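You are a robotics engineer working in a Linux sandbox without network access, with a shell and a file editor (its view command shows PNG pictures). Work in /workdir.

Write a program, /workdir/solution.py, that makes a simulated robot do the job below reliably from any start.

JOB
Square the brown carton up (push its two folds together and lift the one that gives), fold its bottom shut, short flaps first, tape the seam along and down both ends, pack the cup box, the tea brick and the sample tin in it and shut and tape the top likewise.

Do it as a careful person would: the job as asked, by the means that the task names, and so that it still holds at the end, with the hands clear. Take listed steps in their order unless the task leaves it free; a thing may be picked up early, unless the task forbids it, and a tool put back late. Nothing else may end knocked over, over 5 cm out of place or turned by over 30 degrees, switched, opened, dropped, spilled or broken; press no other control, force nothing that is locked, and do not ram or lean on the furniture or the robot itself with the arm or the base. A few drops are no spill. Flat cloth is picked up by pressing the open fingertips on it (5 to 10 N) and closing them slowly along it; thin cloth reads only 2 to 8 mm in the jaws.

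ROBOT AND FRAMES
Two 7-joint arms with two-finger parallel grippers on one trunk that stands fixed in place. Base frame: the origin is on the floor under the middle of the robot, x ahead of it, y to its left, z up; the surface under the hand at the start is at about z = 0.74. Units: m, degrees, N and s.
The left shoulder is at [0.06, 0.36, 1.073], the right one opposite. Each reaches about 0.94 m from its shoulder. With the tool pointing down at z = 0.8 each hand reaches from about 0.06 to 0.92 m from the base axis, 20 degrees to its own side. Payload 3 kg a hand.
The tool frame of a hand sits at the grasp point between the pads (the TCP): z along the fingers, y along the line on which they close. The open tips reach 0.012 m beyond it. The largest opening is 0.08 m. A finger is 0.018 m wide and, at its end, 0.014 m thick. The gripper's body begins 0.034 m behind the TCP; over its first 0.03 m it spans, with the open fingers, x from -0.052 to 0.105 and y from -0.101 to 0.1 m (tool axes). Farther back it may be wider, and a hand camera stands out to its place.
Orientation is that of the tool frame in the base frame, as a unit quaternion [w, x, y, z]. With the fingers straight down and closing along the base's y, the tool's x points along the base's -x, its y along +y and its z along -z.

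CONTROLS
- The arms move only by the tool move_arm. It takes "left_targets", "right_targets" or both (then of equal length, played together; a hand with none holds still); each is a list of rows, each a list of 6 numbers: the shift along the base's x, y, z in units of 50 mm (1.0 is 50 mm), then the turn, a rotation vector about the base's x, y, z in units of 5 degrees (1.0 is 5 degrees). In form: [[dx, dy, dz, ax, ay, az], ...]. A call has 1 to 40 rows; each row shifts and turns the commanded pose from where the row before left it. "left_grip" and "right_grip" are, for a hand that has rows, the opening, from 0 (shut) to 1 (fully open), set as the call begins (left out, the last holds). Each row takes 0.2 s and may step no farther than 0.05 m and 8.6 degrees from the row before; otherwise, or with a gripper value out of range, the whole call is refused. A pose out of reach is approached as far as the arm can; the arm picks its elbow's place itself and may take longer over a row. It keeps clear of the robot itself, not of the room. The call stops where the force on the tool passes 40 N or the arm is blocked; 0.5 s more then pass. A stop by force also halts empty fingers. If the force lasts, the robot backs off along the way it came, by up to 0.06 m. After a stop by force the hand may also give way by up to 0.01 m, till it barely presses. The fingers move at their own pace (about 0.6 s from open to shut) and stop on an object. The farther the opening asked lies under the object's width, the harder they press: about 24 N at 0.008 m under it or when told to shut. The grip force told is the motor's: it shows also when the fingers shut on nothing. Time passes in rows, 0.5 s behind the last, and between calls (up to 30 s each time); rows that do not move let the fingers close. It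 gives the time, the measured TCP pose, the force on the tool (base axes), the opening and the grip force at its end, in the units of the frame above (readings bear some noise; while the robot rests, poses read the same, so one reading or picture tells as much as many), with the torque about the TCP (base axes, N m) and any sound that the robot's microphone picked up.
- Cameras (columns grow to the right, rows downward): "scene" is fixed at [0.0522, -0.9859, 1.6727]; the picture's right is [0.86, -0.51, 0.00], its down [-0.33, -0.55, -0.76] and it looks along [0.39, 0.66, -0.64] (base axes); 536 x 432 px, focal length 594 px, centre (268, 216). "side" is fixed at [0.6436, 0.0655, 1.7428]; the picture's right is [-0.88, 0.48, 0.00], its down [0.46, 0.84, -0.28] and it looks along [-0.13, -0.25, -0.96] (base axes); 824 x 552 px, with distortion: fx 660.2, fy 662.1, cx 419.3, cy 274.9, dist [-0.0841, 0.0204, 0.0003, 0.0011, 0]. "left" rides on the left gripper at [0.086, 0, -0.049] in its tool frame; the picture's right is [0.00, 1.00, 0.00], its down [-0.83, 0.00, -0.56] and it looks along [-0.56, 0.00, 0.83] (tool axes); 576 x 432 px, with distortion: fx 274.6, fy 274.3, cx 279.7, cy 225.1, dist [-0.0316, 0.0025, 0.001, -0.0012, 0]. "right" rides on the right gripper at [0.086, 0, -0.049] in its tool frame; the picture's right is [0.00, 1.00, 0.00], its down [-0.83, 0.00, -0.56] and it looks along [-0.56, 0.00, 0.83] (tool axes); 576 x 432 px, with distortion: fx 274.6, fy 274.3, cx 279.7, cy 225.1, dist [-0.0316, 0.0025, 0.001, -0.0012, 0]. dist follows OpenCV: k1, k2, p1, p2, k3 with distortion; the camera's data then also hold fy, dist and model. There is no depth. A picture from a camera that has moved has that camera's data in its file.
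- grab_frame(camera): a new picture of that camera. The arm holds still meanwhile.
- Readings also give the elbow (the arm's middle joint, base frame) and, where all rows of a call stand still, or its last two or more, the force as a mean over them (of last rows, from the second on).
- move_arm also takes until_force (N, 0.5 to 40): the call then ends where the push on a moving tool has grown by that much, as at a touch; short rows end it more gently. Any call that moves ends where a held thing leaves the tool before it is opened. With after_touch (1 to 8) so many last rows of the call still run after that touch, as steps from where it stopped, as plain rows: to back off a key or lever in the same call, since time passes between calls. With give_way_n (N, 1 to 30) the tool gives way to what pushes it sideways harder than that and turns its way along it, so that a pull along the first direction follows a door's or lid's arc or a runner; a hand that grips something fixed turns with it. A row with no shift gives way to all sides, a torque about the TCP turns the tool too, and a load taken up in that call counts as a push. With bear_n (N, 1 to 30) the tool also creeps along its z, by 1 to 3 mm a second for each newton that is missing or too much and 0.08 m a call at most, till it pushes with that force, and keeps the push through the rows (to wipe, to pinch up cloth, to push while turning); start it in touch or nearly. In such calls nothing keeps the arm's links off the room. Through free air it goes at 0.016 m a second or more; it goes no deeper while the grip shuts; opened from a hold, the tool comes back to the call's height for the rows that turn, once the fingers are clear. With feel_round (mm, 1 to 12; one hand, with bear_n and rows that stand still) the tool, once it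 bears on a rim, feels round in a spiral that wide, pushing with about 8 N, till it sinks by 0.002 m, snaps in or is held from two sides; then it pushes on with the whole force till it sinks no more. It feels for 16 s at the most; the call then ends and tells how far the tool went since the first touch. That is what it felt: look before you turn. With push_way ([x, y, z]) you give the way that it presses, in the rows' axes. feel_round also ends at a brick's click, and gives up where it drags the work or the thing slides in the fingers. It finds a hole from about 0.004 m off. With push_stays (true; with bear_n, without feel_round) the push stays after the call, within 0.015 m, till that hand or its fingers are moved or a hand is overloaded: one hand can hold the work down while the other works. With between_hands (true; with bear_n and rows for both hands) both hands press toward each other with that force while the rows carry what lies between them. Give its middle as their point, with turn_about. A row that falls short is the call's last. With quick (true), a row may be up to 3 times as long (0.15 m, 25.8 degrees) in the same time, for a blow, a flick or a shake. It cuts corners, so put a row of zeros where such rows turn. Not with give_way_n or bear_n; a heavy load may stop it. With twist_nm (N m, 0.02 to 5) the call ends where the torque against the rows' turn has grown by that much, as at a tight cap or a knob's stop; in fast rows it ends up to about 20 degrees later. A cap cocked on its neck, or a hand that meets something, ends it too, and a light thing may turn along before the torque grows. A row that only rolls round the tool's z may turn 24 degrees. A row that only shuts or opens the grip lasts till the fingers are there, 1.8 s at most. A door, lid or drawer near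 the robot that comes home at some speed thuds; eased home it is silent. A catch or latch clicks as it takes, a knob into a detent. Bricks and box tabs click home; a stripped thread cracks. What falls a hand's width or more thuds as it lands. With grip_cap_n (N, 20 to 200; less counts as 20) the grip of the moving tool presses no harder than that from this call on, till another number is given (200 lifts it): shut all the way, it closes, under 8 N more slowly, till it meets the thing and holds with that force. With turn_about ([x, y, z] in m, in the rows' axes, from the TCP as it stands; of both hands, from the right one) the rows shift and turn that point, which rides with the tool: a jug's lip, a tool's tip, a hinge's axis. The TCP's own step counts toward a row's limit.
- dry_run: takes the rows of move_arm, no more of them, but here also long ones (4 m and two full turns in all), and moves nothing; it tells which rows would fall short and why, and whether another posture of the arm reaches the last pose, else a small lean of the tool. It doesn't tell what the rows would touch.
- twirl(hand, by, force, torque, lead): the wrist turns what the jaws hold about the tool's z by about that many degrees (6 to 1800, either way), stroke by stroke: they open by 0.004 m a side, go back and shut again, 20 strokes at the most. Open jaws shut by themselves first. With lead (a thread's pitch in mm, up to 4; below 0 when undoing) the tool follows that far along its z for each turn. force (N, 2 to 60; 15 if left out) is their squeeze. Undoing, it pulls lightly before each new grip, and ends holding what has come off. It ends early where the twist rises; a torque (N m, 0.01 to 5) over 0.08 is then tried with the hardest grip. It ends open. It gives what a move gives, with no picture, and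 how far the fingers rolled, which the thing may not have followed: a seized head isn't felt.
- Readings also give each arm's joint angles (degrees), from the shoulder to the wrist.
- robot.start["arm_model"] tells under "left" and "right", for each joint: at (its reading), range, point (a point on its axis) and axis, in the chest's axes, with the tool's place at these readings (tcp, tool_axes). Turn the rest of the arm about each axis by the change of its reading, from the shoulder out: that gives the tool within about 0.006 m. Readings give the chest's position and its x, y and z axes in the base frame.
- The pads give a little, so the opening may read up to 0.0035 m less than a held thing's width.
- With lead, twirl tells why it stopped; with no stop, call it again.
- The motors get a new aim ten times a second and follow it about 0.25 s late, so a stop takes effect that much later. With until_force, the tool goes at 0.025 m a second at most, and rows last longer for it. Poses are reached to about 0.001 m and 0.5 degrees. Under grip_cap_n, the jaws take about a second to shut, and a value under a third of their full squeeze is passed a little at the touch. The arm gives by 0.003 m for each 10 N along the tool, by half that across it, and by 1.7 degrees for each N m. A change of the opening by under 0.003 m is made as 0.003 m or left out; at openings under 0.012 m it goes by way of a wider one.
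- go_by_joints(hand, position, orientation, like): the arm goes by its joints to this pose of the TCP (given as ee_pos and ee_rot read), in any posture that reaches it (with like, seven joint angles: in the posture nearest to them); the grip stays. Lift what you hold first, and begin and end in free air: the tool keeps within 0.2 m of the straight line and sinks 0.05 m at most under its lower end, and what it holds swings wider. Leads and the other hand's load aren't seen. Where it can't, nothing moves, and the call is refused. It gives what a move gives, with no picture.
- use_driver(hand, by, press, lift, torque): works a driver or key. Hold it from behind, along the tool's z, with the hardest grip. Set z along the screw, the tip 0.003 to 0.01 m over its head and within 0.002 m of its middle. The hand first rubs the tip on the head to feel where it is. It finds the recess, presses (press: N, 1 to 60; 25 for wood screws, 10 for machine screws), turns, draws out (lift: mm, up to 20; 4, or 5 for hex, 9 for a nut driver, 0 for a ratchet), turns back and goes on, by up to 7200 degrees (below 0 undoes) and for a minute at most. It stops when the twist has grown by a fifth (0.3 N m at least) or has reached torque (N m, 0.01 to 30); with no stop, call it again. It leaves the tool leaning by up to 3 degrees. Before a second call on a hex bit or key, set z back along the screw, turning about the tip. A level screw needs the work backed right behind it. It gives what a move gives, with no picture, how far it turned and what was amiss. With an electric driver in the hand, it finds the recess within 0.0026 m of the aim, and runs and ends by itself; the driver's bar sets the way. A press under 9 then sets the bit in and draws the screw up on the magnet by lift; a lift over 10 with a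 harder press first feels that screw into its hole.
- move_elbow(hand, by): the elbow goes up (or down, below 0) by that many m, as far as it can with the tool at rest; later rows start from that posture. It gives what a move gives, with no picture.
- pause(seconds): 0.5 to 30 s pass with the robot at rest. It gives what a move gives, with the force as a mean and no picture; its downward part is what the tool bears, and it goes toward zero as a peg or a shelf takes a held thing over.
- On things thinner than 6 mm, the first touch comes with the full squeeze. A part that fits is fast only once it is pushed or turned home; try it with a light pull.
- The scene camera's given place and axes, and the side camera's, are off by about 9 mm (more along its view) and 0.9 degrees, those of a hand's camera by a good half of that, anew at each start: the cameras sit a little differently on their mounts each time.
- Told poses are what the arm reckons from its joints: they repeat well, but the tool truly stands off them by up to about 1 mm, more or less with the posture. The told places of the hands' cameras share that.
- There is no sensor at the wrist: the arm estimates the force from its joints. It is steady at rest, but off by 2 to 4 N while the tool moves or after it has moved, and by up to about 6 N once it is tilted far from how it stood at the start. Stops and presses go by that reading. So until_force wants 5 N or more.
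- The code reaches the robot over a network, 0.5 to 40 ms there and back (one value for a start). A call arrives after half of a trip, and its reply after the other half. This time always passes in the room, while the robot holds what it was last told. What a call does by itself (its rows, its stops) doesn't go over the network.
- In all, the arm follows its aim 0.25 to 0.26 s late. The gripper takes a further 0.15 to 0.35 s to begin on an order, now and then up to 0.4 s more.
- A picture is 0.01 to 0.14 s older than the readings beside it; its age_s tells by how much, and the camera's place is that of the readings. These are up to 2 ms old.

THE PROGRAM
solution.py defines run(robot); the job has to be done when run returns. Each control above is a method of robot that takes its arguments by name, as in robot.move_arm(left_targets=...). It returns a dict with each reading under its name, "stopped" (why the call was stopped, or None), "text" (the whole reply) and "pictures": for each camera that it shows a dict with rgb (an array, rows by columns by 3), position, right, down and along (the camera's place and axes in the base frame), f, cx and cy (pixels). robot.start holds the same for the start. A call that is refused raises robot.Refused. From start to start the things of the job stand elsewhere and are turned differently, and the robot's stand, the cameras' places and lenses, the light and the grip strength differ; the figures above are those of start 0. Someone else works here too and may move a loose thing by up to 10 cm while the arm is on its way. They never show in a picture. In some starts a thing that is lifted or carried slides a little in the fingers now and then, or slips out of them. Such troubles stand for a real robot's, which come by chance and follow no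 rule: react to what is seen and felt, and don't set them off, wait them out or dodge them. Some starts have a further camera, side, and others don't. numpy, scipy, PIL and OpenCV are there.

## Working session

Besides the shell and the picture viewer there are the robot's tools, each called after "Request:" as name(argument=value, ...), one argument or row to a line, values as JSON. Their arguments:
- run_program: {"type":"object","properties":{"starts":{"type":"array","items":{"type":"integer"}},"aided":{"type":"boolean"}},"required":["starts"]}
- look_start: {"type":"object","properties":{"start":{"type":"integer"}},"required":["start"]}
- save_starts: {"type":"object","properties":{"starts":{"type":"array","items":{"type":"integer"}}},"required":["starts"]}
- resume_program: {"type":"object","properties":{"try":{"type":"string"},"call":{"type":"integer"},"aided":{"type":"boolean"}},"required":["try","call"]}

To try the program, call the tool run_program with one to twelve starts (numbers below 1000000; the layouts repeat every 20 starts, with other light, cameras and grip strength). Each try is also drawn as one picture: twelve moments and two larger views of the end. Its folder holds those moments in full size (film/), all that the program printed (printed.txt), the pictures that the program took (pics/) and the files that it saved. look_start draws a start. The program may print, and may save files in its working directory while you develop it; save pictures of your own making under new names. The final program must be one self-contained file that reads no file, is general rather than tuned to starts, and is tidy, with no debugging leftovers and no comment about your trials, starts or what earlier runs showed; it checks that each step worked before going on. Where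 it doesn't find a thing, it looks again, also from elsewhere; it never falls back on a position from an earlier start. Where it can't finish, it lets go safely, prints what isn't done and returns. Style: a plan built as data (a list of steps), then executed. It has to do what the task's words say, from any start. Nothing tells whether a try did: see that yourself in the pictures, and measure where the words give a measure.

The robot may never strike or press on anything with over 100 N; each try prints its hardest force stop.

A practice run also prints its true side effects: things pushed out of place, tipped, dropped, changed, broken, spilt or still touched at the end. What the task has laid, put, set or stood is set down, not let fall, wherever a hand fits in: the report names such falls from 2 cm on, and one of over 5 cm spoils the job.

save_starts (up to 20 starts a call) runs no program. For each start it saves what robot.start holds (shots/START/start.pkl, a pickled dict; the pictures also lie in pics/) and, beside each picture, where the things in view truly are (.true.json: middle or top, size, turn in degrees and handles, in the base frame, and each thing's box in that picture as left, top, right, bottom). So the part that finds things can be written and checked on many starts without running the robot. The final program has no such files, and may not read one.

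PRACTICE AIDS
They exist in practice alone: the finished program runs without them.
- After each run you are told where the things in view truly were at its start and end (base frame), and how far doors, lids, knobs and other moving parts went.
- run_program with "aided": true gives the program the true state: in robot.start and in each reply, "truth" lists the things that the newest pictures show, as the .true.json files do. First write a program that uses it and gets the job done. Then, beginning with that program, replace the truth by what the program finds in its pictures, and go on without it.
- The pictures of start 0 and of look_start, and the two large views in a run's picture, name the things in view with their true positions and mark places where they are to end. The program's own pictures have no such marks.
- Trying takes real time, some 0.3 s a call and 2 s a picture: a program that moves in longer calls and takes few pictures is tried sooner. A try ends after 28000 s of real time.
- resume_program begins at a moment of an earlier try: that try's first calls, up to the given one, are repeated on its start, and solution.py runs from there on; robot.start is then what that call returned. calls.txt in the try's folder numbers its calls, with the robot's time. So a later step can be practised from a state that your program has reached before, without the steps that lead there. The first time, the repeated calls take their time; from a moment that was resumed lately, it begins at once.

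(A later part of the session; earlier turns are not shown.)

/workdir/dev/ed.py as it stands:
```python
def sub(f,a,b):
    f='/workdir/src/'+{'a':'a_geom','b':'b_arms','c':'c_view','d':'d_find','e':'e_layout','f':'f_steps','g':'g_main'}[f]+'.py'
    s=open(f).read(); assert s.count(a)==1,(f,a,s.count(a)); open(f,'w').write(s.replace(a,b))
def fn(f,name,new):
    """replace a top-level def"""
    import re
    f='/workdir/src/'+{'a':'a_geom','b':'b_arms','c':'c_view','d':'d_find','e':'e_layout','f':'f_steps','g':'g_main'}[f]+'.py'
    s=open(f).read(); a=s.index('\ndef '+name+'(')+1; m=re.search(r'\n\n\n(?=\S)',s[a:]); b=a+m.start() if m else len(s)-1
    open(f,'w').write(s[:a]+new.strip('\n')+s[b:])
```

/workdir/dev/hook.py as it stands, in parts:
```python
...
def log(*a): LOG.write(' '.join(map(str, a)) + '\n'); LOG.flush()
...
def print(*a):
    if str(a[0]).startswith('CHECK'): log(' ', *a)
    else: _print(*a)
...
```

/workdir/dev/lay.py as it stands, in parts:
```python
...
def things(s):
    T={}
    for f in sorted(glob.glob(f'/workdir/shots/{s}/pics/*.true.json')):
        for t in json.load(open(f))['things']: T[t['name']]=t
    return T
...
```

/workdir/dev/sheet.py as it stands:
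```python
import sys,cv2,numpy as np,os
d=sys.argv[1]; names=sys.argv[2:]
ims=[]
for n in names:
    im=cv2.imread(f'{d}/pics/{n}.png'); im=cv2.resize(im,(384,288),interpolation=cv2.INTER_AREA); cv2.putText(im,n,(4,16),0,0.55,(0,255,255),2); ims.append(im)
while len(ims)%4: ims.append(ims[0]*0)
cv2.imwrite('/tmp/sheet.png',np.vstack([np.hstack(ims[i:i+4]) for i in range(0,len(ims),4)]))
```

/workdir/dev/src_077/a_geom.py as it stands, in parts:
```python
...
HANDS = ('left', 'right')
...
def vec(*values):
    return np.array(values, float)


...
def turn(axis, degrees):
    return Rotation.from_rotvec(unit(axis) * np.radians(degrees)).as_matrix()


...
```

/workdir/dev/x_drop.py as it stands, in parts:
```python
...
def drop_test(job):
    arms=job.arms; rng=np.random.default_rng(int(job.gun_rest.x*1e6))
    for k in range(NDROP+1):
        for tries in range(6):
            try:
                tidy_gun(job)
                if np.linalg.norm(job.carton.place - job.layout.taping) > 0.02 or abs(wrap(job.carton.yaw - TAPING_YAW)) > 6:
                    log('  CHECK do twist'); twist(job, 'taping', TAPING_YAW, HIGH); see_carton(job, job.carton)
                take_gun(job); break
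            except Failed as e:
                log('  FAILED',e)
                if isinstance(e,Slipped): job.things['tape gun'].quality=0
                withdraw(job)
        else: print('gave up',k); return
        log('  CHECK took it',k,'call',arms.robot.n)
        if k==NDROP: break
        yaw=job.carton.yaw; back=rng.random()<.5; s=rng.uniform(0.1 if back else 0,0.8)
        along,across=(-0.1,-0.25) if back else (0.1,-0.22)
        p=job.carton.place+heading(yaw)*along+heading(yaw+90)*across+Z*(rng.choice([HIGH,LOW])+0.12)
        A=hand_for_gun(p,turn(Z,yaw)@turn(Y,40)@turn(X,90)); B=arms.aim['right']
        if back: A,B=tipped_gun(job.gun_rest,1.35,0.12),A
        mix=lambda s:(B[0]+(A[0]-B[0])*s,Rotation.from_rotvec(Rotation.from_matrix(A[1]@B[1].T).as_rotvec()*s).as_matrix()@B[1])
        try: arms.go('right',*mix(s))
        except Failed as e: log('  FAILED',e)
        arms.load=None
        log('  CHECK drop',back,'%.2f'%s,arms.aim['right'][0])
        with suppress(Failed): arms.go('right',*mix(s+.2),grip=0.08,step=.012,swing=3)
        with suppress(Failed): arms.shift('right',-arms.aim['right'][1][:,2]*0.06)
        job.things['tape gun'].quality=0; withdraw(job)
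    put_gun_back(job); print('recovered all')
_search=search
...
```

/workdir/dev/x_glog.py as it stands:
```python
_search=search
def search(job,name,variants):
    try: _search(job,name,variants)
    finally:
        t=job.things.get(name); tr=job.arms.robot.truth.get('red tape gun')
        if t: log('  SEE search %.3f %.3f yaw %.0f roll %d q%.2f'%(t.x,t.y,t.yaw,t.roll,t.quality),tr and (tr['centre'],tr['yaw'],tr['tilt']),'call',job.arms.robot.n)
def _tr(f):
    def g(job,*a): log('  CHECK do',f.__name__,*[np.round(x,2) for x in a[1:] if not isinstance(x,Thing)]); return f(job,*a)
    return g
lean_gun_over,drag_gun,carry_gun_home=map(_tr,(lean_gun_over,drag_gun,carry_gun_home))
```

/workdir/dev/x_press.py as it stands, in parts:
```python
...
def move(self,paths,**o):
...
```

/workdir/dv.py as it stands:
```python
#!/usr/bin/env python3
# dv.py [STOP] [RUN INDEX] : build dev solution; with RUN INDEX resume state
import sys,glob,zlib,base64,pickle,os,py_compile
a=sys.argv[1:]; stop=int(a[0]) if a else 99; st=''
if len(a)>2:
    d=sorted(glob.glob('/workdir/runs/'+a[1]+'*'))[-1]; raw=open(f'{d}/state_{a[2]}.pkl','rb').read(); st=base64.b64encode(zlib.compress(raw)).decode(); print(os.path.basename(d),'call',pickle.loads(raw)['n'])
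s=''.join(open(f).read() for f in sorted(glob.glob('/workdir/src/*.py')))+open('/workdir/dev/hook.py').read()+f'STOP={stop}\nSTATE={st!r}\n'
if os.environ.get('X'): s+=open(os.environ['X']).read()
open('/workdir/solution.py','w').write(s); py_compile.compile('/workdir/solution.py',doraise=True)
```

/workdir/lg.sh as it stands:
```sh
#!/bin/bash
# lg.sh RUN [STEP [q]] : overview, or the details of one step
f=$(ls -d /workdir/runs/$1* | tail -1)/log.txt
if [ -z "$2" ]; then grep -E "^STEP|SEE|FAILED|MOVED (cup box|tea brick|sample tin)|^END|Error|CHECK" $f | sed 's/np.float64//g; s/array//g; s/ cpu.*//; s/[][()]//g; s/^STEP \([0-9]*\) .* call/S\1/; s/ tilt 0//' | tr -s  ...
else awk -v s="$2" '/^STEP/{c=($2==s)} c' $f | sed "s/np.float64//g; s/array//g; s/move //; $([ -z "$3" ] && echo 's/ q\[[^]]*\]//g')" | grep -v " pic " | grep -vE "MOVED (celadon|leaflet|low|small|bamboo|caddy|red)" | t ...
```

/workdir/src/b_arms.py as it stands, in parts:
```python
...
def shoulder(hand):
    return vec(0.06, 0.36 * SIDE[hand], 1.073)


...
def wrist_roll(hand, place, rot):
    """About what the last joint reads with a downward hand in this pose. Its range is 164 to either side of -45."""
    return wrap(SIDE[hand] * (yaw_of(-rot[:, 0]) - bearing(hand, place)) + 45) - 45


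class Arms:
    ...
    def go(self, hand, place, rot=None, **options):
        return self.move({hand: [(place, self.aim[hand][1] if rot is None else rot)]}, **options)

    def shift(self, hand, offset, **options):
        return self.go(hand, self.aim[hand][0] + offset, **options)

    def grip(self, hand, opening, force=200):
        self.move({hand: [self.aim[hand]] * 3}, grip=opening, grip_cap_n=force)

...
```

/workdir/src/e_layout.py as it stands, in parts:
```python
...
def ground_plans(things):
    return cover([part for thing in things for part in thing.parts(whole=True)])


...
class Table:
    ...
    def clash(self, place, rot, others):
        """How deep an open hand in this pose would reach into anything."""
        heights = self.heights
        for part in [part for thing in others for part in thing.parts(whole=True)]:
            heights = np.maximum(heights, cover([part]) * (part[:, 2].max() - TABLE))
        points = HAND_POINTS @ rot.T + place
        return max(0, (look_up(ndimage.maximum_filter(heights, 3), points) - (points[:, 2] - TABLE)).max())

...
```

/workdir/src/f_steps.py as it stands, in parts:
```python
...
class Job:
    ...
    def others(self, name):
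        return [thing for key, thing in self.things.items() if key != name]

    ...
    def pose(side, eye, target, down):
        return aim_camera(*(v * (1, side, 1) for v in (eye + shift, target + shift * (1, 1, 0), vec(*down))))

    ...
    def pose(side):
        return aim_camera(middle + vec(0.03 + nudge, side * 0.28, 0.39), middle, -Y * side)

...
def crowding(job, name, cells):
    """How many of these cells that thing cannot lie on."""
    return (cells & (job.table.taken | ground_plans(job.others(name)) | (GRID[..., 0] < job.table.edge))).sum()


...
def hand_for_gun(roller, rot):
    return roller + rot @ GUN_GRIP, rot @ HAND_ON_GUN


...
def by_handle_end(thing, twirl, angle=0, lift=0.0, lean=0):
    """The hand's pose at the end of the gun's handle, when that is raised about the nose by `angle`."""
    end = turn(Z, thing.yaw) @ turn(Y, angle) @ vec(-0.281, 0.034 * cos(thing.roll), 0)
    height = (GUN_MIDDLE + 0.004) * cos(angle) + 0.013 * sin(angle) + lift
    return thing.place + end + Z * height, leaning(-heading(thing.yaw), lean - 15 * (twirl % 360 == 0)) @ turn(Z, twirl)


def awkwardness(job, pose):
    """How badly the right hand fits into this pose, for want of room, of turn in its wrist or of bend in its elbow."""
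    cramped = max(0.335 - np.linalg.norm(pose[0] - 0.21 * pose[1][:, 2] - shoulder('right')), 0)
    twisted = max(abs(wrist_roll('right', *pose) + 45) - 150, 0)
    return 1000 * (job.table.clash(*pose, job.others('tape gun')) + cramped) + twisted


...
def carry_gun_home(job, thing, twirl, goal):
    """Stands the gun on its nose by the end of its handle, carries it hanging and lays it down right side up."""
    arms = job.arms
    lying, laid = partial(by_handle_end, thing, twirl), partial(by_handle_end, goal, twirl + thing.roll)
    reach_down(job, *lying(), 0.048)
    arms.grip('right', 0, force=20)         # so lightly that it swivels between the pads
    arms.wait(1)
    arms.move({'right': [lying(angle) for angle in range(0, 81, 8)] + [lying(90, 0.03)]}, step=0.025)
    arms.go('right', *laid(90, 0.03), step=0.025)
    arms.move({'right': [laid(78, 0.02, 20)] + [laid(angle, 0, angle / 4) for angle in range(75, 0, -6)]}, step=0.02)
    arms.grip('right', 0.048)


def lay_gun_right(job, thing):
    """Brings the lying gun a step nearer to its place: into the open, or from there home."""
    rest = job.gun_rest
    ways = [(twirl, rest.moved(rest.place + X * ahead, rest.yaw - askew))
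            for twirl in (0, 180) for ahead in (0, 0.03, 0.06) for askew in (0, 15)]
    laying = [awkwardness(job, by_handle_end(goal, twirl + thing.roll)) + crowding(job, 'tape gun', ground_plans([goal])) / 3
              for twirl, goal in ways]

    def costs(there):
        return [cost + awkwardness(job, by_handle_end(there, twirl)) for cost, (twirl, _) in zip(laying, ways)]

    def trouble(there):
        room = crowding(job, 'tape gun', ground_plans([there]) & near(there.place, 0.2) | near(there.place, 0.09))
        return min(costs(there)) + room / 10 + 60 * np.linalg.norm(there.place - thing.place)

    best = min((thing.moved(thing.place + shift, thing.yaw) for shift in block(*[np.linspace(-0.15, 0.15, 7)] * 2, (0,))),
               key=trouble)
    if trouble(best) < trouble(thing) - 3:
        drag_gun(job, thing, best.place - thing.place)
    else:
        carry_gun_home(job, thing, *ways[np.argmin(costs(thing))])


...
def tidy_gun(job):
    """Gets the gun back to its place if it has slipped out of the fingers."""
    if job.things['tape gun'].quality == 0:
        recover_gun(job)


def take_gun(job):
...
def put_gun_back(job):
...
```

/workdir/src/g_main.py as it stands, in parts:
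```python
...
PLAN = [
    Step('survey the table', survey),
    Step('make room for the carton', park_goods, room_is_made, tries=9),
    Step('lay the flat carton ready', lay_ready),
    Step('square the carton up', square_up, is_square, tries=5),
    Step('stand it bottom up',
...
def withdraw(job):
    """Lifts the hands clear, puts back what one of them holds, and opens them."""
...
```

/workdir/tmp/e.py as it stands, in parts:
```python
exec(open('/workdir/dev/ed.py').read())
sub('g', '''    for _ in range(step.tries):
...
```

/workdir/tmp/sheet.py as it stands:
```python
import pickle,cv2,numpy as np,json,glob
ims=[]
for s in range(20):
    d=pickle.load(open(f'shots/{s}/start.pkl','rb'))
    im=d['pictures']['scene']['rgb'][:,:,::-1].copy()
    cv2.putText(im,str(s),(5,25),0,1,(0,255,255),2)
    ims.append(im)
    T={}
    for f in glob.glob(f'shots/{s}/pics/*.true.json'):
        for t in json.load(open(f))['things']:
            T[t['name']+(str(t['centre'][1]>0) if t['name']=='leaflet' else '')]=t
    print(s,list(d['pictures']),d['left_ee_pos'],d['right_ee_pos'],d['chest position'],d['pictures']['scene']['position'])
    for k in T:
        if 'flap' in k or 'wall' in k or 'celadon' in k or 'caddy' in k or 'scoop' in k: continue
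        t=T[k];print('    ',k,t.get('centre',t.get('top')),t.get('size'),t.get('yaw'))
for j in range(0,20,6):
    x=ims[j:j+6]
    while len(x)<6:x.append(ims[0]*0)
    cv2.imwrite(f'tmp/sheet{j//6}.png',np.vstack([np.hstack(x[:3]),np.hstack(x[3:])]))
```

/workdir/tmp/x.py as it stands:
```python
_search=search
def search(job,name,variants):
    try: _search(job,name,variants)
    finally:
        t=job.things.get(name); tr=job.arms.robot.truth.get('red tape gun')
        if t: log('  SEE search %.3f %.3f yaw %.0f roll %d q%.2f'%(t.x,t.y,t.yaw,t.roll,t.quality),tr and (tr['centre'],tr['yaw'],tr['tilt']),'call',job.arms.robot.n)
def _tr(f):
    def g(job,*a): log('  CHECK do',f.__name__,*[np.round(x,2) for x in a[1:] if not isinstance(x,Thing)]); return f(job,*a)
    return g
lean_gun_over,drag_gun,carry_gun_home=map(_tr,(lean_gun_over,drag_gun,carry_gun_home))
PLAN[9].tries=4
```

```bash
cd /workdir && grep -n grab_frame runs/099_start121/calls.txt | sed -n 22,48p | tr '\n' ';'; echo; ls runs/099_start121/pics | grep png | sed -n 26,52p | tr '\n' ' '
cat > dev/x_upright.py <<'EOF'
# stands the gun on its edge at several places and recovers it
POSES=[(0.03,0.06,20),(-0.06,0.1,-25),(0.0,0.0,50),(-0.1,0.02,0),(-0.02,0.17,5)]
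def upright_test(job):
    arms=job.arms; arms.aim={h:arms.pose(h) for h in HANDS}; job.things['tape gun'].quality=0
    for k in range(len(POSES)+1):
        for tries in range(3):
            try:
                tidy_gun(job); take_gun(job); break
            except Failed as e:
                log('  FAILED',e)
                if isinstance(e,Slipped): job.things['tape gun'].quality=0
                withdraw(job)
        else: print('gave up',k); return
        log('  CHECK took it',k,'call',arms.robot.n)
        if k==len(POSES): break
        dx,dy,yaw=POSES[k]; p=job.gun_rest.place+vec(dx,dy,0)
        at=lambda z,pitch:hand_for_gun(p+Z*z,turn(Z,yaw)@turn(Y,pitch)@turn(X,90))
        with suppress(Failed): arms.move({'right':[at(0.08,30),at(0.018,25)]},step=.02,slack=.02)
        arms.load=None
        log('  CHECK stand',POSES[k])
        with suppress(Failed): arms.grip('right',0.08)
        with suppress(Failed): arms.shift('right',-arms.aim['right'][1][:,2]*0.06,step=.01)
        job.things['tape gun'].quality=0; withdraw(job)
    put_gun_back(job); print('recovered all')
PLAN[9].action=upright_test; PLAN[9].check=None; PLAN[9].tries=1
EOF
cat dev/x_glog.py dev/x_upright.py > tmp/x.py; X=tmp/x.py ./dv.py 10 100 9
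```

```text
109:109 204.8 s grab_frame;110:110 204.9 s grab_frame;117:117 218.2 s grab_frame;118:118 218.2 s grab_frame;121:121 225.0 s grab_frame;132:132 243.0 s grab_frame;133:133 243.1 s grab_frame;135:135 246.8 s grab_frame;136:136 246.9 s grab_frame;138:138 248.6 s grab_frame;139:139 248.6 s grab_frame;141:141 252.7 s grab_frame;142:142 252.7 s grab_frame;144:144 254.4 s grab_frame;145:145 254.5 s grab_frame;147:147 257.6 s grab_frame;148:148 257.7 s grab_frame;150:150 259.7 s grab_frame;151:151 259.8 s grab_frame;154:154 269.6 s grab_frame;166:166 293.7 s grab_frame;172:172 306.7 s grab_frame;173:173 306.8 s grab_frame;175:175 309.6 s grab_frame;176:176 309.6 s grab_frame;179:179 314.1 s grab_frame;182:182 316.7 s grab_frame;
133_left.png 134_right.png 142_left.png 143_right.png 147_right.png 159_left.png 160_right.png 162_left.png 163_right.png 166_left.png 167_right.png 169_left.png 170_right.png 172_left.png 173_right.png 175_left.png 176_right.png 178_left.png 179_right.png 183_right.png 196_right.png 203_left.png 204_right.png 206_left.png 207_right.png 210_right.png 214_right.png 100_start121 call 119
```

Request:
resume_program(
  try="099_start121",
  call=183,
  aided=true,
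)

```text
start 121: the program ran to its end; ended at 655 s after 181 calls; force stops 0; side effects: none; picture: runs/101_start121/film.png
truly, at the start (base frame, m): brown carton middle [0.546, -0.034, 0.742], turned -115.0 degrees; cup box middle [0.459, 0.288, 0.762], turned 7.0 degrees; brown carton inside top [0.501, -0.013, 0.813], turned -115.0 degrees; tea brick middle [0.612, 0.247, 0.753], turned 105.0 degrees; sample tin middle [0.501, 0.175, 0.762], turned 63.0 degrees; brown carton back wall middle [0.488, -0.161, 0.751], turned to 178.0 degrees (shut 90.0, open 0.0); brown carton back top flap middle [0.571, -0.2, 0.751], turned to 0.0 degrees (shut 90.0, open 0.0); small caddy middle [0.573, 0.415, 0.765], turned 90.0 degrees; brown carton front top flap middle [0.629, -0.073, 0.742], turned to 0.0 degrees (shut 90.0, open 0.0); brown carton left wall middle [0.559, -0.007, 0.748], turned to 2.0 degrees (shut 90.0, open 0.0); brown carton back bottom flap middle [0.405, -0.123, 0.751], turned to 0.0 degrees (shut 90.0, open 0.0); brown carton left top flap middle [0.638, -0.044, 0.748], turned to 0.0 degrees (shut 90.0, open 0.0); brown carton right bottom flap middle [0.396, -0.152, 0.744], turned to -0.0 degrees (shut 90.0, open 0.0); brown carton front bottom flap middle [0.463, 0.004, 0.742], turned to 0.0 degrees (shut 90.0, open 0.0); brown carton left bottom flap middle [0.479, 0.03, 0.748], turned to 0.0 degrees (shut 90.0, open 0.0); celadon strainer middle [0.655, 0.445, 0.752], turned 90.0 degrees
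truly, at the end (base frame, m): brown carton middle [0.517, -0.097, 0.866], turned 27.0 degrees; cup box middle [0.459, 0.288, 0.762], turned 7.0 degrees; brown carton inside top [0.485, -0.034, 0.916], turned 27.0 degrees; tea brick middle [0.612, 0.247, 0.753], turned 105.0 degrees; sample tin middle [0.55, 0.322, 0.762], turned 124.0 degrees; red tape gun middle [0.817, -0.405, 0.767], turned 10.0 degrees; leaflet middle [0.895, -0.062, 0.873], turned -73.0 degrees; guest tray middle [0.72, -0.72, 0.749], turned -90.0 degrees; low tasting cup middle [0.53, -0.61, 0.754], turned 90.0 degrees; celadon pitcher middle [0.655, 0.54, 0.766], turned -90.0 degrees
truly, parts that move: brown carton back wall turns from 90 (shut) to 0 (open) degrees: 178 at the start, 45 to 178 on the way, 92.8 at the end; brown carton back top flap turns from 90 (shut) to 0 (open) degrees: 0 at the start, 0 to 1.5 on the way, 1.5 at the end; brown carton front top flap turns from 90 (shut) to 0 (open) degrees: 0 at the start, -0.3 to 1.1 on the way, 0.5 at the end; brown carton left wall turns from 90 (shut) to 0 (open) degrees: 2 at the start, 2 to 135 on the way, 87.2 at the end; brown carton back bottom flap turns from 90 (shut) to 0 (open) degrees: 0 at the start, -0.1 to 90.3 on the way, 52.6 at the end; brown carton left top flap turns from 90 (shut) to 0 (open) degrees: 0 at the start, 0 to 0 on the way, -0 at the end; brown carton right bottom flap turns from 90 (shut) to 0 (open) degrees: -0 at the start, -0 to 150.2 on the way, 90.6 at the end; brown carton front bottom flap turns from 90 (shut) to 0 (open) degrees: 0 at the start, 0 to 90.3 on the way, 52.5 at the end
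gave up 0
All steps are done.
```

```bash
cd /workdir && ./lg.sh 101 | tail -3 | tr '|' '\n' | grep -v "SEE carton" | tail -70
```

```text
S9 119 t=320 
 SEE search 0.790 -0.532 yaw 337 roll 90 q0.77 0.655, -0.471, 0.786, -23.0, 90 call 134 
 CHECK do lean_gun_over 180 1 
 SEE search 0.795 -0.527 yaw 345 roll 0 q0.83 0.67, -0.439, 0.769, -15.0, 0 call 157 
 CHECK do drag_gun 0. 0.1 0.  
 SEE search 0.796 -0.427 yaw 345 roll 0 q0.80 0.671, -0.34, 0.769, -15.0, 0 call 180 
 CHECK do carry_gun_home 0 
 FAILED the right hand fell short of its aim 
 SEE search 0.815 -0.041 yaw 122 roll 0 q0.40 0.797, -0.274, 0.767, -70.0, 176 call 206 
 CHECK do drag_gun -0.1 -0.15 0.  
 SEE search 0.922 -0.347 yaw 11 roll 0 q0.40 0.778, -0.357, 0.768, 10.0, 179 call 227 
 CHECK do drag_gun 0. -0.05 0.  
 SEE search 0.922 -0.347 yaw 11 roll 0 q0.00 0.778, -0.407, 0.767, 9.0, 176 call 248 
 FAILED the tape gun was not found 
 SEE search 0.921 -0.370 yaw 9 roll 90 q0.38 0.778, -0.407, 0.767, 9.0, 176 call 267 
 CHECK do drag_gun -0.12 -0.02 -0.  
 SEE search 0.911 -0.332 yaw 10 roll 180 q0.73 0.778, -0.407, 0.767, 9.0, 176 call 290 
 CHECK do drag_gun 0.15 0. 0.  
 FAILED the right hand fell short of its aim 
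END call 300 654.7 bbf=52 fbf=52 lbf=90 rbf=90 rw=87
```

```bash
cd /workdir && ./lg.sh 101 9 q | grep -v locate | awk '/lean_gun_over/{c=1} c' | head -64; grep layout runs/100_start121/log.txt
```

```text
 CHECK do lean_gun_over 180 1
 .136 345s r[ 0.688 -0.487 1.022] F[-1 0 0] g80 q[ -5 19 -7 101 3 61 10] 
 .137 353s r[ 0.688 -0.487 0.84 ] F[-1 -1 0] g80 q[ -6 34 -6 107 6 40 8] 
 .138 355s r[ 0.688 -0.487 0.84 ] F[-1 -1 -1] g50 q[ -6 34 -6 107 6 40 8] 
 .139 358s r[ 0.715 -0.423 0.833] F[-1 -3 1] g50 q[ 20 50 -21 85 -20 68 38] 
 .140 360s r[ 0.715 -0.423 0.834] F[-1 -2 0] g80 q[ 20 50 -21 85 -20 68 38] 
 .141 362s r[ 0.73 -0.388 0.878] F[ 0 -4 0] g80 q[ 21 49 -20 79 -20 76 37] 
 .142 364s r[ 0.73 -0.387 1.129] F[ 0 -2 0] g80 q[ 22 38 -23 61 -22 101 24] 
 .143 368s l[0.515 0.158 1.172] F[ 0 -1 0] g80 q[ 33 -10 -9 114 2 79 -67] r[ 0.512 -0.228 1.173] F[ 0 -2 -1] g80 q[ 30 -14 -14 118 -1 80 -72] 
 SEE carton 0.487 -0.035 27.2 q0.93 [ 2. 52. 53.] err (([-1. , -3.2]), (0.2)) bbf=52 fbf=52 lbf=90 rbf=90 rw=87 cpu 0.9
 .146 372s l[0.382 0.515 1.199] F[ 0 -1 0] g80 q[ 3 -29 -22 124 -10 98 -15] r[ 0.38 -0.514 1.201] F[0 0 0] g80 q[ 1 -28 -20 124 -9 99 -16] 
 .149 374s l[0.379 0.329 1.158] F[-1 -2 1] g80 q[ 9 -38 -8 140 6 86 2] r[ 0.377 -0.329 1.159] F[ 0 -2 -1] g80 q[ 9 -39 -8 140 6 87 2] 
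 .152 377s l[0.488 0.501 1.162] F[0 1 0] g80 q[ 22 -29 -33 131 -22 69 -91] r[ 0.486 -0.501 1.163] F[-2 0 0] g80 q[ 20 -29 -31 131 -21 69 -91] 
 .155 379s l[0.574 0.413 1.168] F[-1 -1 0] g80 q[ 35 -18 -33 123 -24 63 -124] r[ 0.571 -0.413 1.169] F[-1 -1 0] g80 q[ 32 -18 -31 124 -24 63 -124] 
 SEE search 0.795 -0.527 yaw 345 roll 0 q0.83 ([0.67, -0.439, 0.769], -15.0, 0) call 157
 .158 384s go_b r[ 0.57 -0.412 1.169] F[ 0 -1 0] g80 q[ -1 -15 -1 124 -14 60 -131] 
 .159 386s l[0.573 0.563 1.168] F[ 0 -1 -2] g80 q[ 32 -15 -47 119 -22 59 -142] 
 CHECK do drag_gun [0. 0.1 0. ]
 .160 389s r[ 0.709 -0.441 1.02 ] F[-2 -1 0] g20 q[ -4 21 -3 98 1 62 -83] GUN[-118 22 -241] tilt0/14 G0
 .161 398s r[ 0.71 -0.441 0.82 ] F[ 0 -2 0] g20 q[ -5 38 -2 103 2 39 -83] GUN[-66 22 -47] tilt0/14 G0
 .162 400s r[ 0.709 -0.441 0.81 ] F[-1 -1 0] g20 q[ -6 39 -2 102 2 39 -83] row 8 (right hand): the force on the tool changed by as muc GUN[-64 22 -38] tilt0/14 G0
 .163 403s r[ 0.71 -0.342 0.81 ] F[ 0 -5 6] g20 q[ 2 38 -1 104 0 38 -73] GUN[-64 22 -38] tilt0/14 G0
 .164 405s r[ 0.709 -0.342 1.056] F[-1 0 -1] g20 q[ 1 18 0 96 0 66 -73] GUN[-127 20 -275] tilt0/14 G0
 .165 409s l[0.516 0.159 1.172] F[-2 0 0] g80 q[ 40 -10 -16 114 1 79 -66] r[ 0.514 -0.227 1.172] F[-2 -1 -1] g80 q[ 8 -14 7 118 4 80 -76] 
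 .166 411s go_b l[0.517 0.159 1.172] F[-3 -1 -3] g80 q[ 23 -9 -1 114 3 79 -68] 
 SEE carton 0.486 -0.035 27.2 q0.93 [ 2. 52. 53.] err (([-1. , -3.2]), (0.2)) bbf=52 fbf=52 lbf=90 rbf=90 rw=87 cpu 1.0
 .169 415s l[0.4 0.414 1.183] F[-2 -3 1] g80 q[ -1 -30 -8 129 -1 94 -7] r[ 0.402 -0.413 1.181] F[-1 -2 -1] g80 q[-13 -29 2 129 3 94 -12] 
 .172 417s l[0.397 0.228 1.141] F[ 0 -1 -1] g80 q[ 8 -33 6 139 16 80 8] r[ 0.398 -0.227 1.139] F[-2 -3 0] g80 q[ -3 -33 14 139 20 81 4] 
 .175 420s l[0.505 0.398 1.145] F[-1 -1 -1] g80 q[ 14 -25 -15 134 -13 65 -85] r[ 0.506 -0.397 1.144] F[-2 0 0] g80 q[ 4 -24 -6 134 -8 63 -88] 
 .178 422s l[0.589 0.31 1.151] F[-1 -2 -1] g80 q[ 23 -10 -13 121 -18 62 -118] r[ 0.59 -0.31 1.15] F[ 0 -2 1] g80 q[ 12 -10 -3 121 -15 62 -119] 
 SEE search 0.796 -0.427 yaw 345 roll 0 q0.80 ([0.671, -0.34, 0.769], -15.0, 0) call 180
 .181 427s l[0.589 0.461 1.151] F[-3 -1 -2] g80 q[ 16 -12 -23 122 -17 58 -134] 
 CHECK do carry_gun_home 0
 .182 434s r[ 0.532 -0.322 1.02 ] F[ 0 -1 -1] g48 q[ 4 -1 -1 126 5 70 16] 
 .183 442s r[ 0.533 -0.322 0.823] F[-1 -4 0] g48 q[ 4 20 0 132 7 43 13] 
 .184 444s r[ 0.533 -0.322 0.775] F[-1 -2 1] g48 q[ 3 27 0 130 7 38 12] 
 .185 447s r[ 0.533 -0.321 0.775] F[-1 -2 1] g22 q[ 4 26 0 130 7 37 12] GUN[93 1 -6] tilt0/0 G21
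 .186 448s paus l[0.589 0.462 1.151] F[-1 0 -2] g80 q[ 16 -12 -23 122 -17 58 -134] r[ 0.533 -0.321 0.775] F[-1 -2 1] g22 q[ 3 26 0 130 7 37 12] GUN[93 1 -6] tilt0/0 G21
 .187 454s r[ 0.783 -0.389 1.053] F[ 0 -2 -6] g22 q[ -3 60 -2 24 4 110 12] GUN[ -2 1 -132] tilt68/0 G20
 FAILED the right hand fell short of its aim
 .188 455s l[0.589 0.461 1.151] F[-1 -2 0] g80 q[ 16 -12 -23 122 -17 58 -134] 
 .189 456s l[0.589 0.461 1.201] F[-1 -1 -1] g80 q[ 17 -12 -22 116 -17 65 -135] 
 .190 458s r[ 0.783 -0.388 1.053] F[ 1 -2 -2] g34 q[ -3 60 -2 25 5 109 12] 
 .191 458s r[ 0.782 -0.389 1.057] F[ 1 -1 -1] g34 q[ -3 59 -2 26 5 109 12] 
 .192 462s l[0.512 0.158 1.175] F[-4 -3 -2] g80 q[ 25 -10 -2 114 3 80 -68] r[ 0.512 -0.228 1.173] F[-2 -2 -1] g80 q[ 3 -14 11 118 5 80 -77] 
 SEE carton 0.487 -0.035 27.1 q0.93 [ 2. 52. 53.] err (([-0.8, -2.8]), (0.2)) bbf=52 fbf=52 lbf=90 rbf=90 rw=87 cpu 1.0
 .195 466s l[0.454 0.365 1.136] F[-3 -2 1] g80 q[ 5 -22 -7 130 2 84 -2] r[ 0.454 -0.365 1.134] F[ 0 -2 0] g80 q[-13 -22 9 130 7 84 -7] 
 .198 468s l[0.451 0.178 1.095] F[-1 -1 -1] g80 q[ 17 -20 3 137 16 66 12] r[ 0.45 -0.178 1.093] F[ 1 -2 0] g80 q[ -3 -22 21 137 22 67 7] 
 .201 471s l[0.556 0.346 1.099] F[-3 -2 0] g80 q[ 17 -14 -14 131 -7 56 -83] r[ 0.555 -0.346 1.098] F[-2 0 0] g80 q[ -1 -14 3 132 -2 55 -87] 
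 .204 473s l[0.637 0.259 1.104] F[-1 0 -2] g80 q[ 22 2 -9 113 -14 59 -116] r[ 0.638 -0.26 1.102] F[-3 -2 -1] g80 q[ 5 2 8 113 -14 59 -115] 
 SEE search 0.815 -0.041 yaw 122 roll 0 q0.40 ([0.797, -0.274, 0.767], -70.0, 176) call 206
 .207 478s l[0.638 0.409 1.104] F[0 1 1] g80 q[ 14 -1 -16 117 -12 55 -131] 
 CHECK do drag_gun [-0.1 -0.15 0. ]
 .208 483s r[ 0.819 -0.163 1.02 ] F[-1 -1 0] g20 q[16 54 -2 43 2 83 12] GUN[-137 -127 -237] tilt176/15 G0
 .209 491s r[ 0.819 -0.163 0.819] F[-1 -2 1] g20 q[16 64 -2 55 2 61 12] GUN[ -85 -126 -43] tilt176/15 G0
 .210 494s r[ 0.82 -0.163 0.795] F[0 0 0] g20 q[15 66 -2 54 2 60 12] GUN[ -79 -127 -20] tilt176/15 G0
 .211 500s r[ 0.721 -0.313 0.791] F[-1 -1 0] g20 q[ 5 42 -1 100 1 37 1] GUN[ 2 -64 -37] tilt177/15 G0
 .212 502s r[ 0.721 -0.313 1.041] F[ 0 -3 0] g20 q[ 5 21 -1 94 1 64 2] GUN[ -63 -62 -278] tilt179/15 G0
 .213 505s l[0.513 0.157 1.174] F[-2 0 -2] g80 q[ 24 -10 0 113 3 80 -67] r[ 0.514 -0.227 1.172] F[-1 -2 -1] g80 q[ 9 -14 6 118 4 80 -76] 
 SEE carton 0.486 -0.035 27.1 q0.94 [ 2. 52. 53.] err (([-1.1, -2.8]), (0.2)) bbf=52 fbf=52 lbf=90 rbf=90 rw=87 cpu 1.0
 .216 509s l[0.38 0.514 1.201] F[-2 -3 -1] g80 q[ -3 -28 -17 124 -8 98 -18] r[ 0.382 -0.514 1.2 ] F[ 0 -1 0] g80 q[-17 -27 -6 124 -4 97 -22] 
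 .219 510s l[0.377 0.328 1.16 ] F[-2 0 -1] g80 q[ 4 -38 -3 140 8 87 -1] r[ 0.379 -0.328 1.158] F[ 0 -3 0] g80 q[ -9 -38 7 140 14 88 -7] 
 .222 514s l[0.486 0.5 1.164] F[-2 0 0] g80 q[ 15 -28 -26 131 -18 68 -94] r[ 0.488 -0.5 1.161] F[-1 0 -1] g80 q[ 1 -25 -15 132 -12 66 -99] 
 .225 516s l[0.571 0.412 1.17 ] F[ 0 -1 -2] g80 q[ 26 -17 -25 124 -22 63 -126] r[ 0.573 -0.411 1.167] F[0 0 0] g80 q[ 12 -15 -12 124 -17 61 -129] 
  layout [ 0.5   -0.052  0.74 ] [ 0.488 -0.032  0.74 ] edge 0.3520000000000002 {'carton': (np.float64(0.516), np.float64(-0.1), -115), 'tape gun': (np.float64(0.682), np.float64(-0.468), 348), 'cup box': (np.float64(0.459), np.float64(0.287), 187), 'tea brick': (np.float64(0.613), np.float64(0.246), 105), 'sample tin': (np.float64(0.5), np.float64(0.173), -4)}
```

View /workdir/runs/101_start121/film.png

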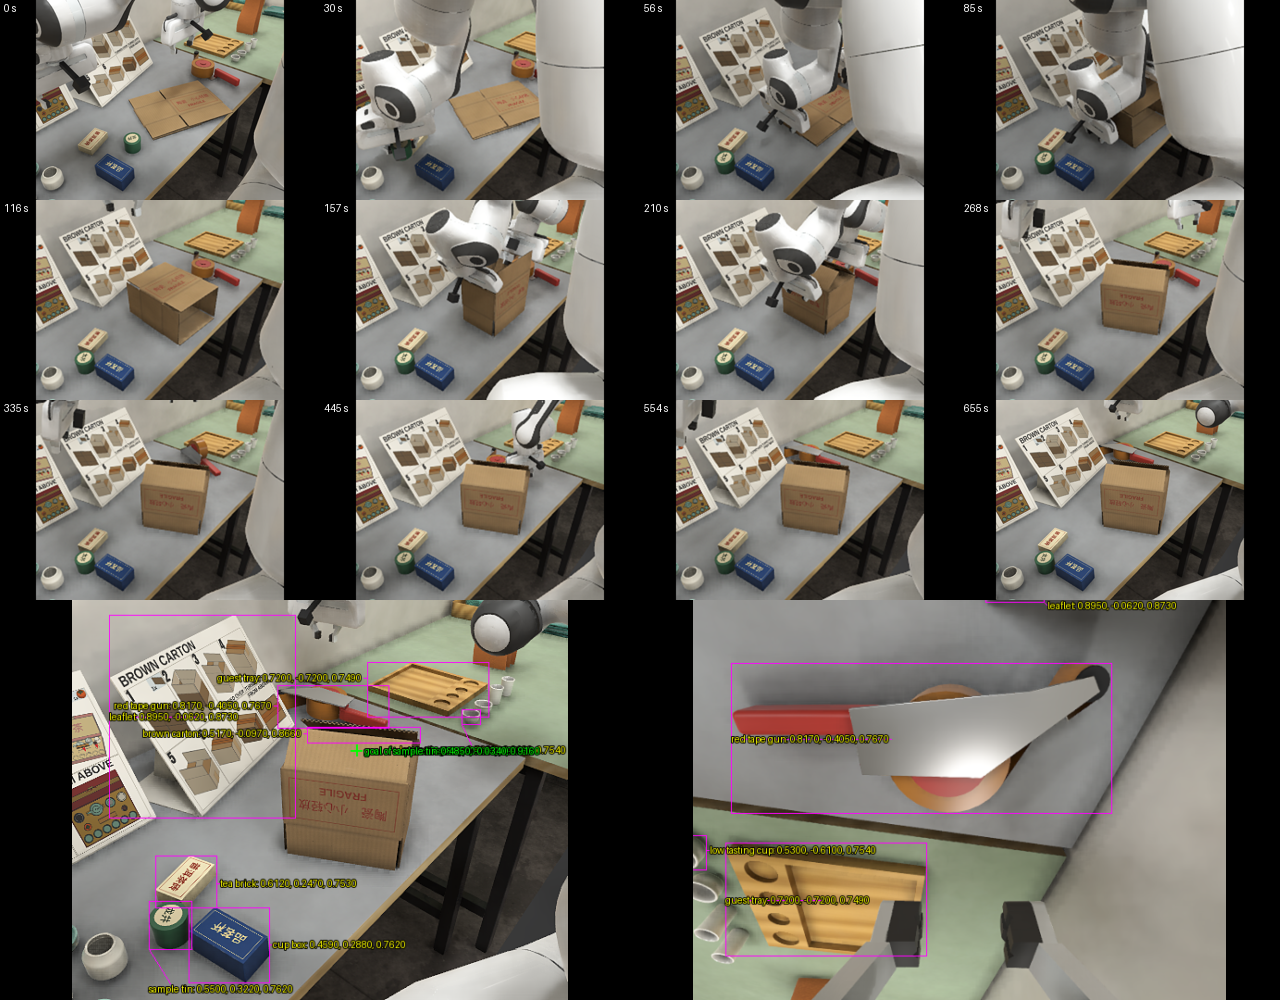

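```bash
cd /workdir && python3 - <<'EOF'
exec(open('/workdir/dev/ed.py').read())
fn('f','awkwardness','''def overreach(pose):
    """By how much the right wrist would be too near to its shoulder or too far from it."""
    distance = np.linalg.norm(pose[0] - 0.21 * pose[1][:, 2] - shoulder('right'))
    return abs(distance - np.clip(distance, 0.335, 0.77))


def awkwardness(job, pose):
    """How badly the right hand fits into this pose, for want of room, of reach or of turn in its wrist."""
    twisted = max(abs(wrist_roll('right', *pose) + 45) - 150, 0)
    return 1000 * (job.table.clash(*pose, job.others('tape gun')) + overreach(pose)) + twisted
''')
sub('f','''    laying = [awkwardness(job, by_handle_end(goal, twirl + thing.roll)) + crowding(job, 'tape gun', ground_plans([goal])) / 3
              for twirl, goal in ways]

    def costs(there):
        return [cost + awkwardness(job, by_handle_end(there, twirl)) for cost, (twirl, _) in zip(laying, ways)]
''','''
    def handling(there, twirl):
        return awkwardness(job, by_handle_end(there, twirl)) + 1000 * overreach(by_handle_end(there, twirl, 90, 0.03))

    laying = [handling(goal, twirl + thing.roll) + crowding(job, 'tape gun', ground_plans([goal])) / 3 for twirl, goal in ways]

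    def costs(there):
        return [cost + handling(there, twirl) for cost, (twirl, _) in zip(laying, ways)]
''')
sub('f','''[lying(90, 0.03)]}, step=0.025)
    arms.go('right', *laid(90, 0.03), step=0.025)
''','''[lying(90, 0.03), laid(90, 0.03)]}, step=0.025)
''') if 0 else None
sub('f',"[lying(90, 0.03)]}, step=0.025)","[lying(90, 0.03)]}, step=0.025, slack=0.04)")
sub('f',"arms.go('right', *laid(90, 0.03), step=0.025)","arms.go('right', *laid(90, 0.03), step=0.025, slack=0.04)")
EOF
cat dev/x_glog.py dev/x_upright.py > tmp/x.py; X=tmp/x.py ./dv.py 10 100 9; grep -h layout runs/09[7]*/log.txt runs/08[1-5]*/log.txt | sed -E "s/.*'tape gun': \(np.float64\(([-0-9.]*)\), np.float64\(([-0-9.]*)\), ([-0-9]*).*/\1 \2 \3/" | sort -u | tr '\n' ';'
```

```text
100_start121 call 119
0.599 -0.582 2;0.6 -0.582 2;0.6 -0.583 2;0.601 -0.586 5;0.607 -0.373 354;0.61 -0.67 5;0.614 -0.602 11;0.615 -0.602 11;0.618 -0.46 0;0.634 -0.36 5;0.639 -0.582 6;0.665 -0.639 5;0.671 -0.538 16;0.673 -0.537 16;0.673 -0.538 16;0.682 -0.468 348;0.685 -0.41 24;0.7 -0.503 7;0.701 -0.504 7;0.709 -0.568 11;0.715 -0.413 -1;0.716 -0.415 -1;0.75 -0.436 10;
```

Request:
resume_program(
  try="099_start121",
  call=183,
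  aided=true,
)

```text
start 121: the program ran to its end; ended at 863 s after 297 calls; force stops 0; side effects: none; picture: runs/102_start121/film.png
truly, at the start (base frame, m): brown carton middle [0.546, -0.034, 0.742], turned -115.0 degrees; cup box middle [0.459, 0.288, 0.762], turned 7.0 degrees; brown carton inside top [0.501, -0.013, 0.813], turned -115.0 degrees; tea brick middle [0.612, 0.247, 0.753], turned 105.0 degrees; sample tin middle [0.501, 0.175, 0.762], turned 63.0 degrees; brown carton back wall middle [0.488, -0.161, 0.751], turned to 178.0 degrees (shut 90.0, open 0.0); brown carton back top flap middle [0.571, -0.2, 0.751], turned to 0.0 degrees (shut 90.0, open 0.0); small caddy middle [0.573, 0.415, 0.765], turned 90.0 degrees; brown carton front top flap middle [0.629, -0.073, 0.742], turned to 0.0 degrees (shut 90.0, open 0.0); brown carton left wall middle [0.559, -0.007, 0.748], turned to 2.0 degrees (shut 90.0, open 0.0); brown carton back bottom flap middle [0.405, -0.123, 0.751], turned to 0.0 degrees (shut 90.0, open 0.0); brown carton left top flap middle [0.638, -0.044, 0.748], turned to 0.0 degrees (shut 90.0, open 0.0); brown carton right bottom flap middle [0.396, -0.152, 0.744], turned to -0.0 degrees (shut 90.0, open 0.0); brown carton front bottom flap middle [0.463, 0.004, 0.742], turned to 0.0 degrees (shut 90.0, open 0.0); brown carton left bottom flap middle [0.479, 0.03, 0.748], turned to 0.0 degrees (shut 90.0, open 0.0); celadon strainer middle [0.655, 0.445, 0.752], turned 90.0 degrees
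truly, at the end (base frame, m): brown carton middle [0.517, -0.097, 0.866], turned 27.0 degrees; cup box middle [0.459, 0.288, 0.762], turned 7.0 degrees; brown carton inside top [0.485, -0.034, 0.916], turned 27.0 degrees; tea brick middle [0.612, 0.247, 0.753], turned 105.0 degrees; sample tin middle [0.55, 0.322, 0.762], turned 124.0 degrees; brown carton front bottom flap middle [0.505, -0.072, 0.944], turned to 52.5 degrees (shut 90.0, open 0.0); brown carton left bottom flap middle [0.429, -0.064, 0.918], turned to 90.3 degrees (shut 90.0, open 0.0); brown carton back bottom flap middle [0.471, 0.008, 0.944], turned to 52.6 degrees (shut 90.0, open 0.0); brown carton right bottom flap middle [0.546, 0.0, 0.918], turned to 90.6 degrees (shut 90.0, open 0.0); red tape gun middle [0.631, -0.315, 0.767], turned -147.0 degrees; brown carton right wall middle [0.578, 0.014, 0.866], turned to 87.2 degrees (shut 90.0, open 0.0)
truly, parts that move: brown carton back wall turns from 90 (shut) to 0 (open) degrees: 178 at the start, 92.8 to 178 on the way, 92.8 at the end; brown carton back top flap turns from 90 (shut) to 0 (open) degrees: 0 at the start, 0 to 1.5 on the way, 1.5 at the end; brown carton front top flap turns from 90 (shut) to 0 (open) degrees: 0 at the start, 0 to 0.5 on the way, 0.5 at the end; brown carton left wall turns from 90 (shut) to 0 (open) degrees: 2 at the start, 2 to 87.2 on the way, 87.2 at the end; brown carton back bottom flap turns from 90 (shut) to 0 (open) degrees: 0 at the start, 0 to 52.6 on the way, 52.6 at the end; brown carton left top flap turns from 90 (shut) to 0 (open) degrees: 0 at the start, 0 to 0 on the way, -0 at the end; brown carton right bottom flap turns from 90 (shut) to 0 (open) degrees: -0 at the start, -0 to 90.6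 on the way, 90.6 at the end; brown carton front bottom flap turns from 90 (shut) to 0 (open) degrees: 0 at the start, 0 to 52.5 on the way, 52.5 at the end
gave up 2
All steps are done.
```

```bash
cd /workdir && ./lg.sh 102 | tail -3 | tr '|' '\n' | grep -v "SEE carton" | tail -90
```

```text
S9 119 t=320 
 SEE search 0.791 -0.532 yaw 337 roll 90 q0.79 0.655, -0.471, 0.786, -23.0, 90 call 134 
 CHECK do lean_gun_over 180 1 
 SEE search 0.797 -0.522 yaw 344 roll 0 q0.82 0.673, -0.432, 0.769, -15.0, 0 call 157 
 CHECK do drag_gun -0.05 0.1 0.  
 SEE search 0.748 -0.421 yaw 345 roll 0 q0.77 0.624, -0.333, 0.769, -15.0, 0 call 180 
 SEE tape gun q0.89 err -0.4 -2.7 -0.4 
 CHECK took it 0 call 189 
 CHECK stand 0.03, 0.06, 20 
 SEE search 0.825 -0.306 yaw 104 roll 0 q0.82 0.646, -0.458, 0.897, 37.0, 90 call 212 
 CHECK do drag_gun -0.1 0.1 0.  
 SEE search 0.724 -0.206 yaw 104 roll 0 q0.86 0.709, -0.356, 0.769, 104.0, 0 call 233 
 CHECK do carry_gun_home 180 
 SEE search 0.685 -0.473 yaw 347 roll 0 q0.82 0.557, -0.39, 0.769, -13.0, 0 call 261 
 SEE tape gun q0.88 err -0.3 -1.1 0.3 
 CHECK took it 1 call 270 
 CHECK stand -0.06, 0.1, -25 
 SEE search 0.508 -0.461 yaw 157 roll 180 q0.60 0.659, -0.467, 0.767, 157.0, 176 call 293 
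 CHECK do drag_gun 0. 0.1 0.  
 SEE search 0.513 -0.364 yaw 155 roll 180 q0.70 0.664, -0.376, 0.767, 156.0, 176 call 314 
 CHECK do carry_gun_home 0 
 FAILED stopped in row 14 right hand: the held thing left the tool; the commanded pose is now the measured one 
 SEE search 0.495 -0.348 yaw 143 roll 180 q0.63 0.639, -0.391, 0.767, 143.0, 176 call 342 
 CHECK do drag_gun 0. 0.05 0.  
 SEE search 0.497 -0.303 yaw 143 roll 180 q0.63 0.642, -0.347, 0.767, 143.0, 176 call 363 
 CHECK do carry_gun_home 0 
 FAILED stopped in row 10 right hand: the held thing left the tool; the commanded pose is now the measured one 
 SEE search 0.692 -0.591 yaw 220 roll 180 q0.83 0.769, -0.458, 0.767, -142.0, 176 call 390 
 CHECK do drag_gun -0.15 0.15 0.  
 SEE search 0.692 -0.591 yaw 220 roll 180 q0.00 0.631, -0.315, 0.767, -147.0, 176 call 412 
 FAILED the tape gun was not found 
END call 416 863.1 bbf=52 fbf=52 lbf=90 rbf=90 rw=87
```

```bash
cd /workdir && ./lg.sh 102 9 q | grep -v locate | grep -A9 "do carry_gun_home" | cut -c1-190; grep locate runs/102_start121/log.txt | tail -3; ls runs/102_start121/pics | grep png | tail -10 | tr '\n' ' '; python3 dev/sheet.py runs/102_start121 $(ls runs/102_start121/pics | grep png | tail -8 | sed 's/.png//')
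```

```text
 CHECK do carry_gun_home 180
 .236 524s r[ 0.76 -0.486 1.019] F[-2 0 0] g48 q[ 1 33 -15 81 8 68 62] 
 .237 532s r[ 0.76 -0.487 0.823] F[-1 -1 0] g48 q[ 0 47 -12 86 12 48 59] 
 .238 534s r[ 0.76 -0.487 0.774] F[ 0 -1 1] g48 q[ -1 52 -11 85 12 44 59] 
 .239 537s r[ 0.76 -0.487 0.774] F[ 0 -1 1] g22 q[ -1 52 -11 85 12 44 59] GUN[-181 -34 32] tilt0/15 G21
 .240 538s paus l[0.571 0.563 1.168] F[ 0 -2 0] g80 q[ 17 -13 -34 120 -18 58 -144] r[ 0.76 -0.487 0.774] F[ 0 -1 1] g22 q[ -1 52 -11 85 12 44 59] GUN[-181 -34 32] tilt0/1
 .241 544s r[ 0.692 -0.214 1.065] F[-2 0 -5] g22 q[21 18 -9 96 3 67 87] GUN[-123 -33 -118] tilt69/15 G21
 .242 551s r[ 0.688 -0.435 1.065] F[ 0 1 -5] g22 q[ -14 15 8 100 -2 66 -173] GUN[-121 -33 -119] tilt69/15 G20
 .243 558s r[ 0.413 -0.379 0.79 ] F[-2 0 -1] g22 q[ -8 11 2 163 -11 6 -163] GUN[-189 -34 21] tilt3/14 G20
 .244 559s r[ 0.414 -0.379 0.789] F[-1 0 0] g48 q[ -10 11 5 163 -9 5 -165] 
--
 CHECK do carry_gun_home 0
 .317 678s r[ 0.782 -0.451 1.02 ] F[-3 0 1] g48 q[ -5 27 -1 93 -6 46 -158] 
 .318 686s r[ 0.782 -0.451 0.824] F[-1 0 0] g48 q[ -6 44 -1 95 -9 26 -155] 
 .319 688s r[ 0.782 -0.451 0.775] F[-2 1 0] g48 q[ -5 50 -2 93 -8 22 -155] 
 .320 691s r[ 0.782 -0.451 0.775] F[-1 1 0] g22 q[ -5 50 -2 93 -8 22 -155] GUN[ 93 -36 -8] tilt176/0 G18
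 .321 692s paus l[0.57 0.563 1.169] F[ 1 -2 0] g80 q[ 34 -16 -49 119 -24 60 -140] r[ 0.782 -0.451 0.775] F[-1 1 0] g22 q[ -5 50 -2 93 -8 22 -155] GUN[ 93 -36 -8] tilt176/
 .322 696s r[ 0.685 -0.407 0.992] F[-1 0 0] g7 q[ -2 13 -2 119 -9 35 -152] row 14 (right hand): the held thing left the tool; the comm 
 FAILED stopped in row 14 (right hand): the held thing left the tool; the commanded pose is now the measured one
 .323 697s l[0.57 0.563 1.169] F[ 0 -2 -2] g80 q[ 34 -16 -49 119 -24 60 -140] 
 .324 698s l[0.57 0.563 1.2 ] F[ 0 -2 -1] g80 q[ 34 -17 -48 115 -24 64 -141] 
--
 CHECK do carry_gun_home 0
 .365 764s r[ 0.741 -0.447 1.02 ] F[-1 0 -1] g48 q[ -2 20 -4 102 -8 45 -143] 
 .366 773s r[ 0.741 -0.447 0.824] F[0 0 2] g48 q[ -2 39 -6 105 -10 24 -139] 
 .367 776s r[ 0.741 -0.447 0.774] F[ 0 -1 0] g48 q[ -2 45 -6 103 -11 20 -138] 
 .368 778s r[ 0.741 -0.447 0.774] F[ 0 -1 0] g22 q[ -2 45 -6 103 -11 20 -138] GUN[ 94 -35 -8] tilt176/0 G18
 .369 780s paus l[0.638 0.408 1.102] F[-2 1 0] g80 q[ 13 0 -15 117 -12 55 -131] r[ 0.741 -0.447 0.774] F[ 0 -1 0] g22 q[ -2 45 -6 103 -11 20 -138] GUN[ 94 -35 -8] tilt176
 .370 785s r[ 0.518 -0.276 1.065] F[ 1 -1 -6] g22 q[ 10 -18 3 142 -15 48 -120] GUN[ 13 -33 -135] tilt120/0 G21
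 .371 788s r[ 0.685 -0.433 1.066] F[-1 -1 0] g0 q[ 3 15 -11 100 3 66 -176] row 10 (right hand): the held thing left the tool; the comm thud 
 FAILED stopped in row 10 (right hand): the held thing left the tool; the commanded pose is now the measured one
 .372 790s l[0.638 0.408 1.102] F[1 0 0] g80 q[ 13 -1 -15 117 -12 55 -131] 
    locate red or tape 0.6915 -0.5908 219.5 q0.83 []
    locate card 0.4864 -0.0348 27.1 q0.90 [ 2. 52. 53.]
    locate red or tape 0.7108 -0.2871 49.3 q0.31 []
514_left.png 515_right.png 518_left.png 519_right.png 521_left.png 522_right.png 524_left.png 525_right.png 527_left.png 528_right.png 
```

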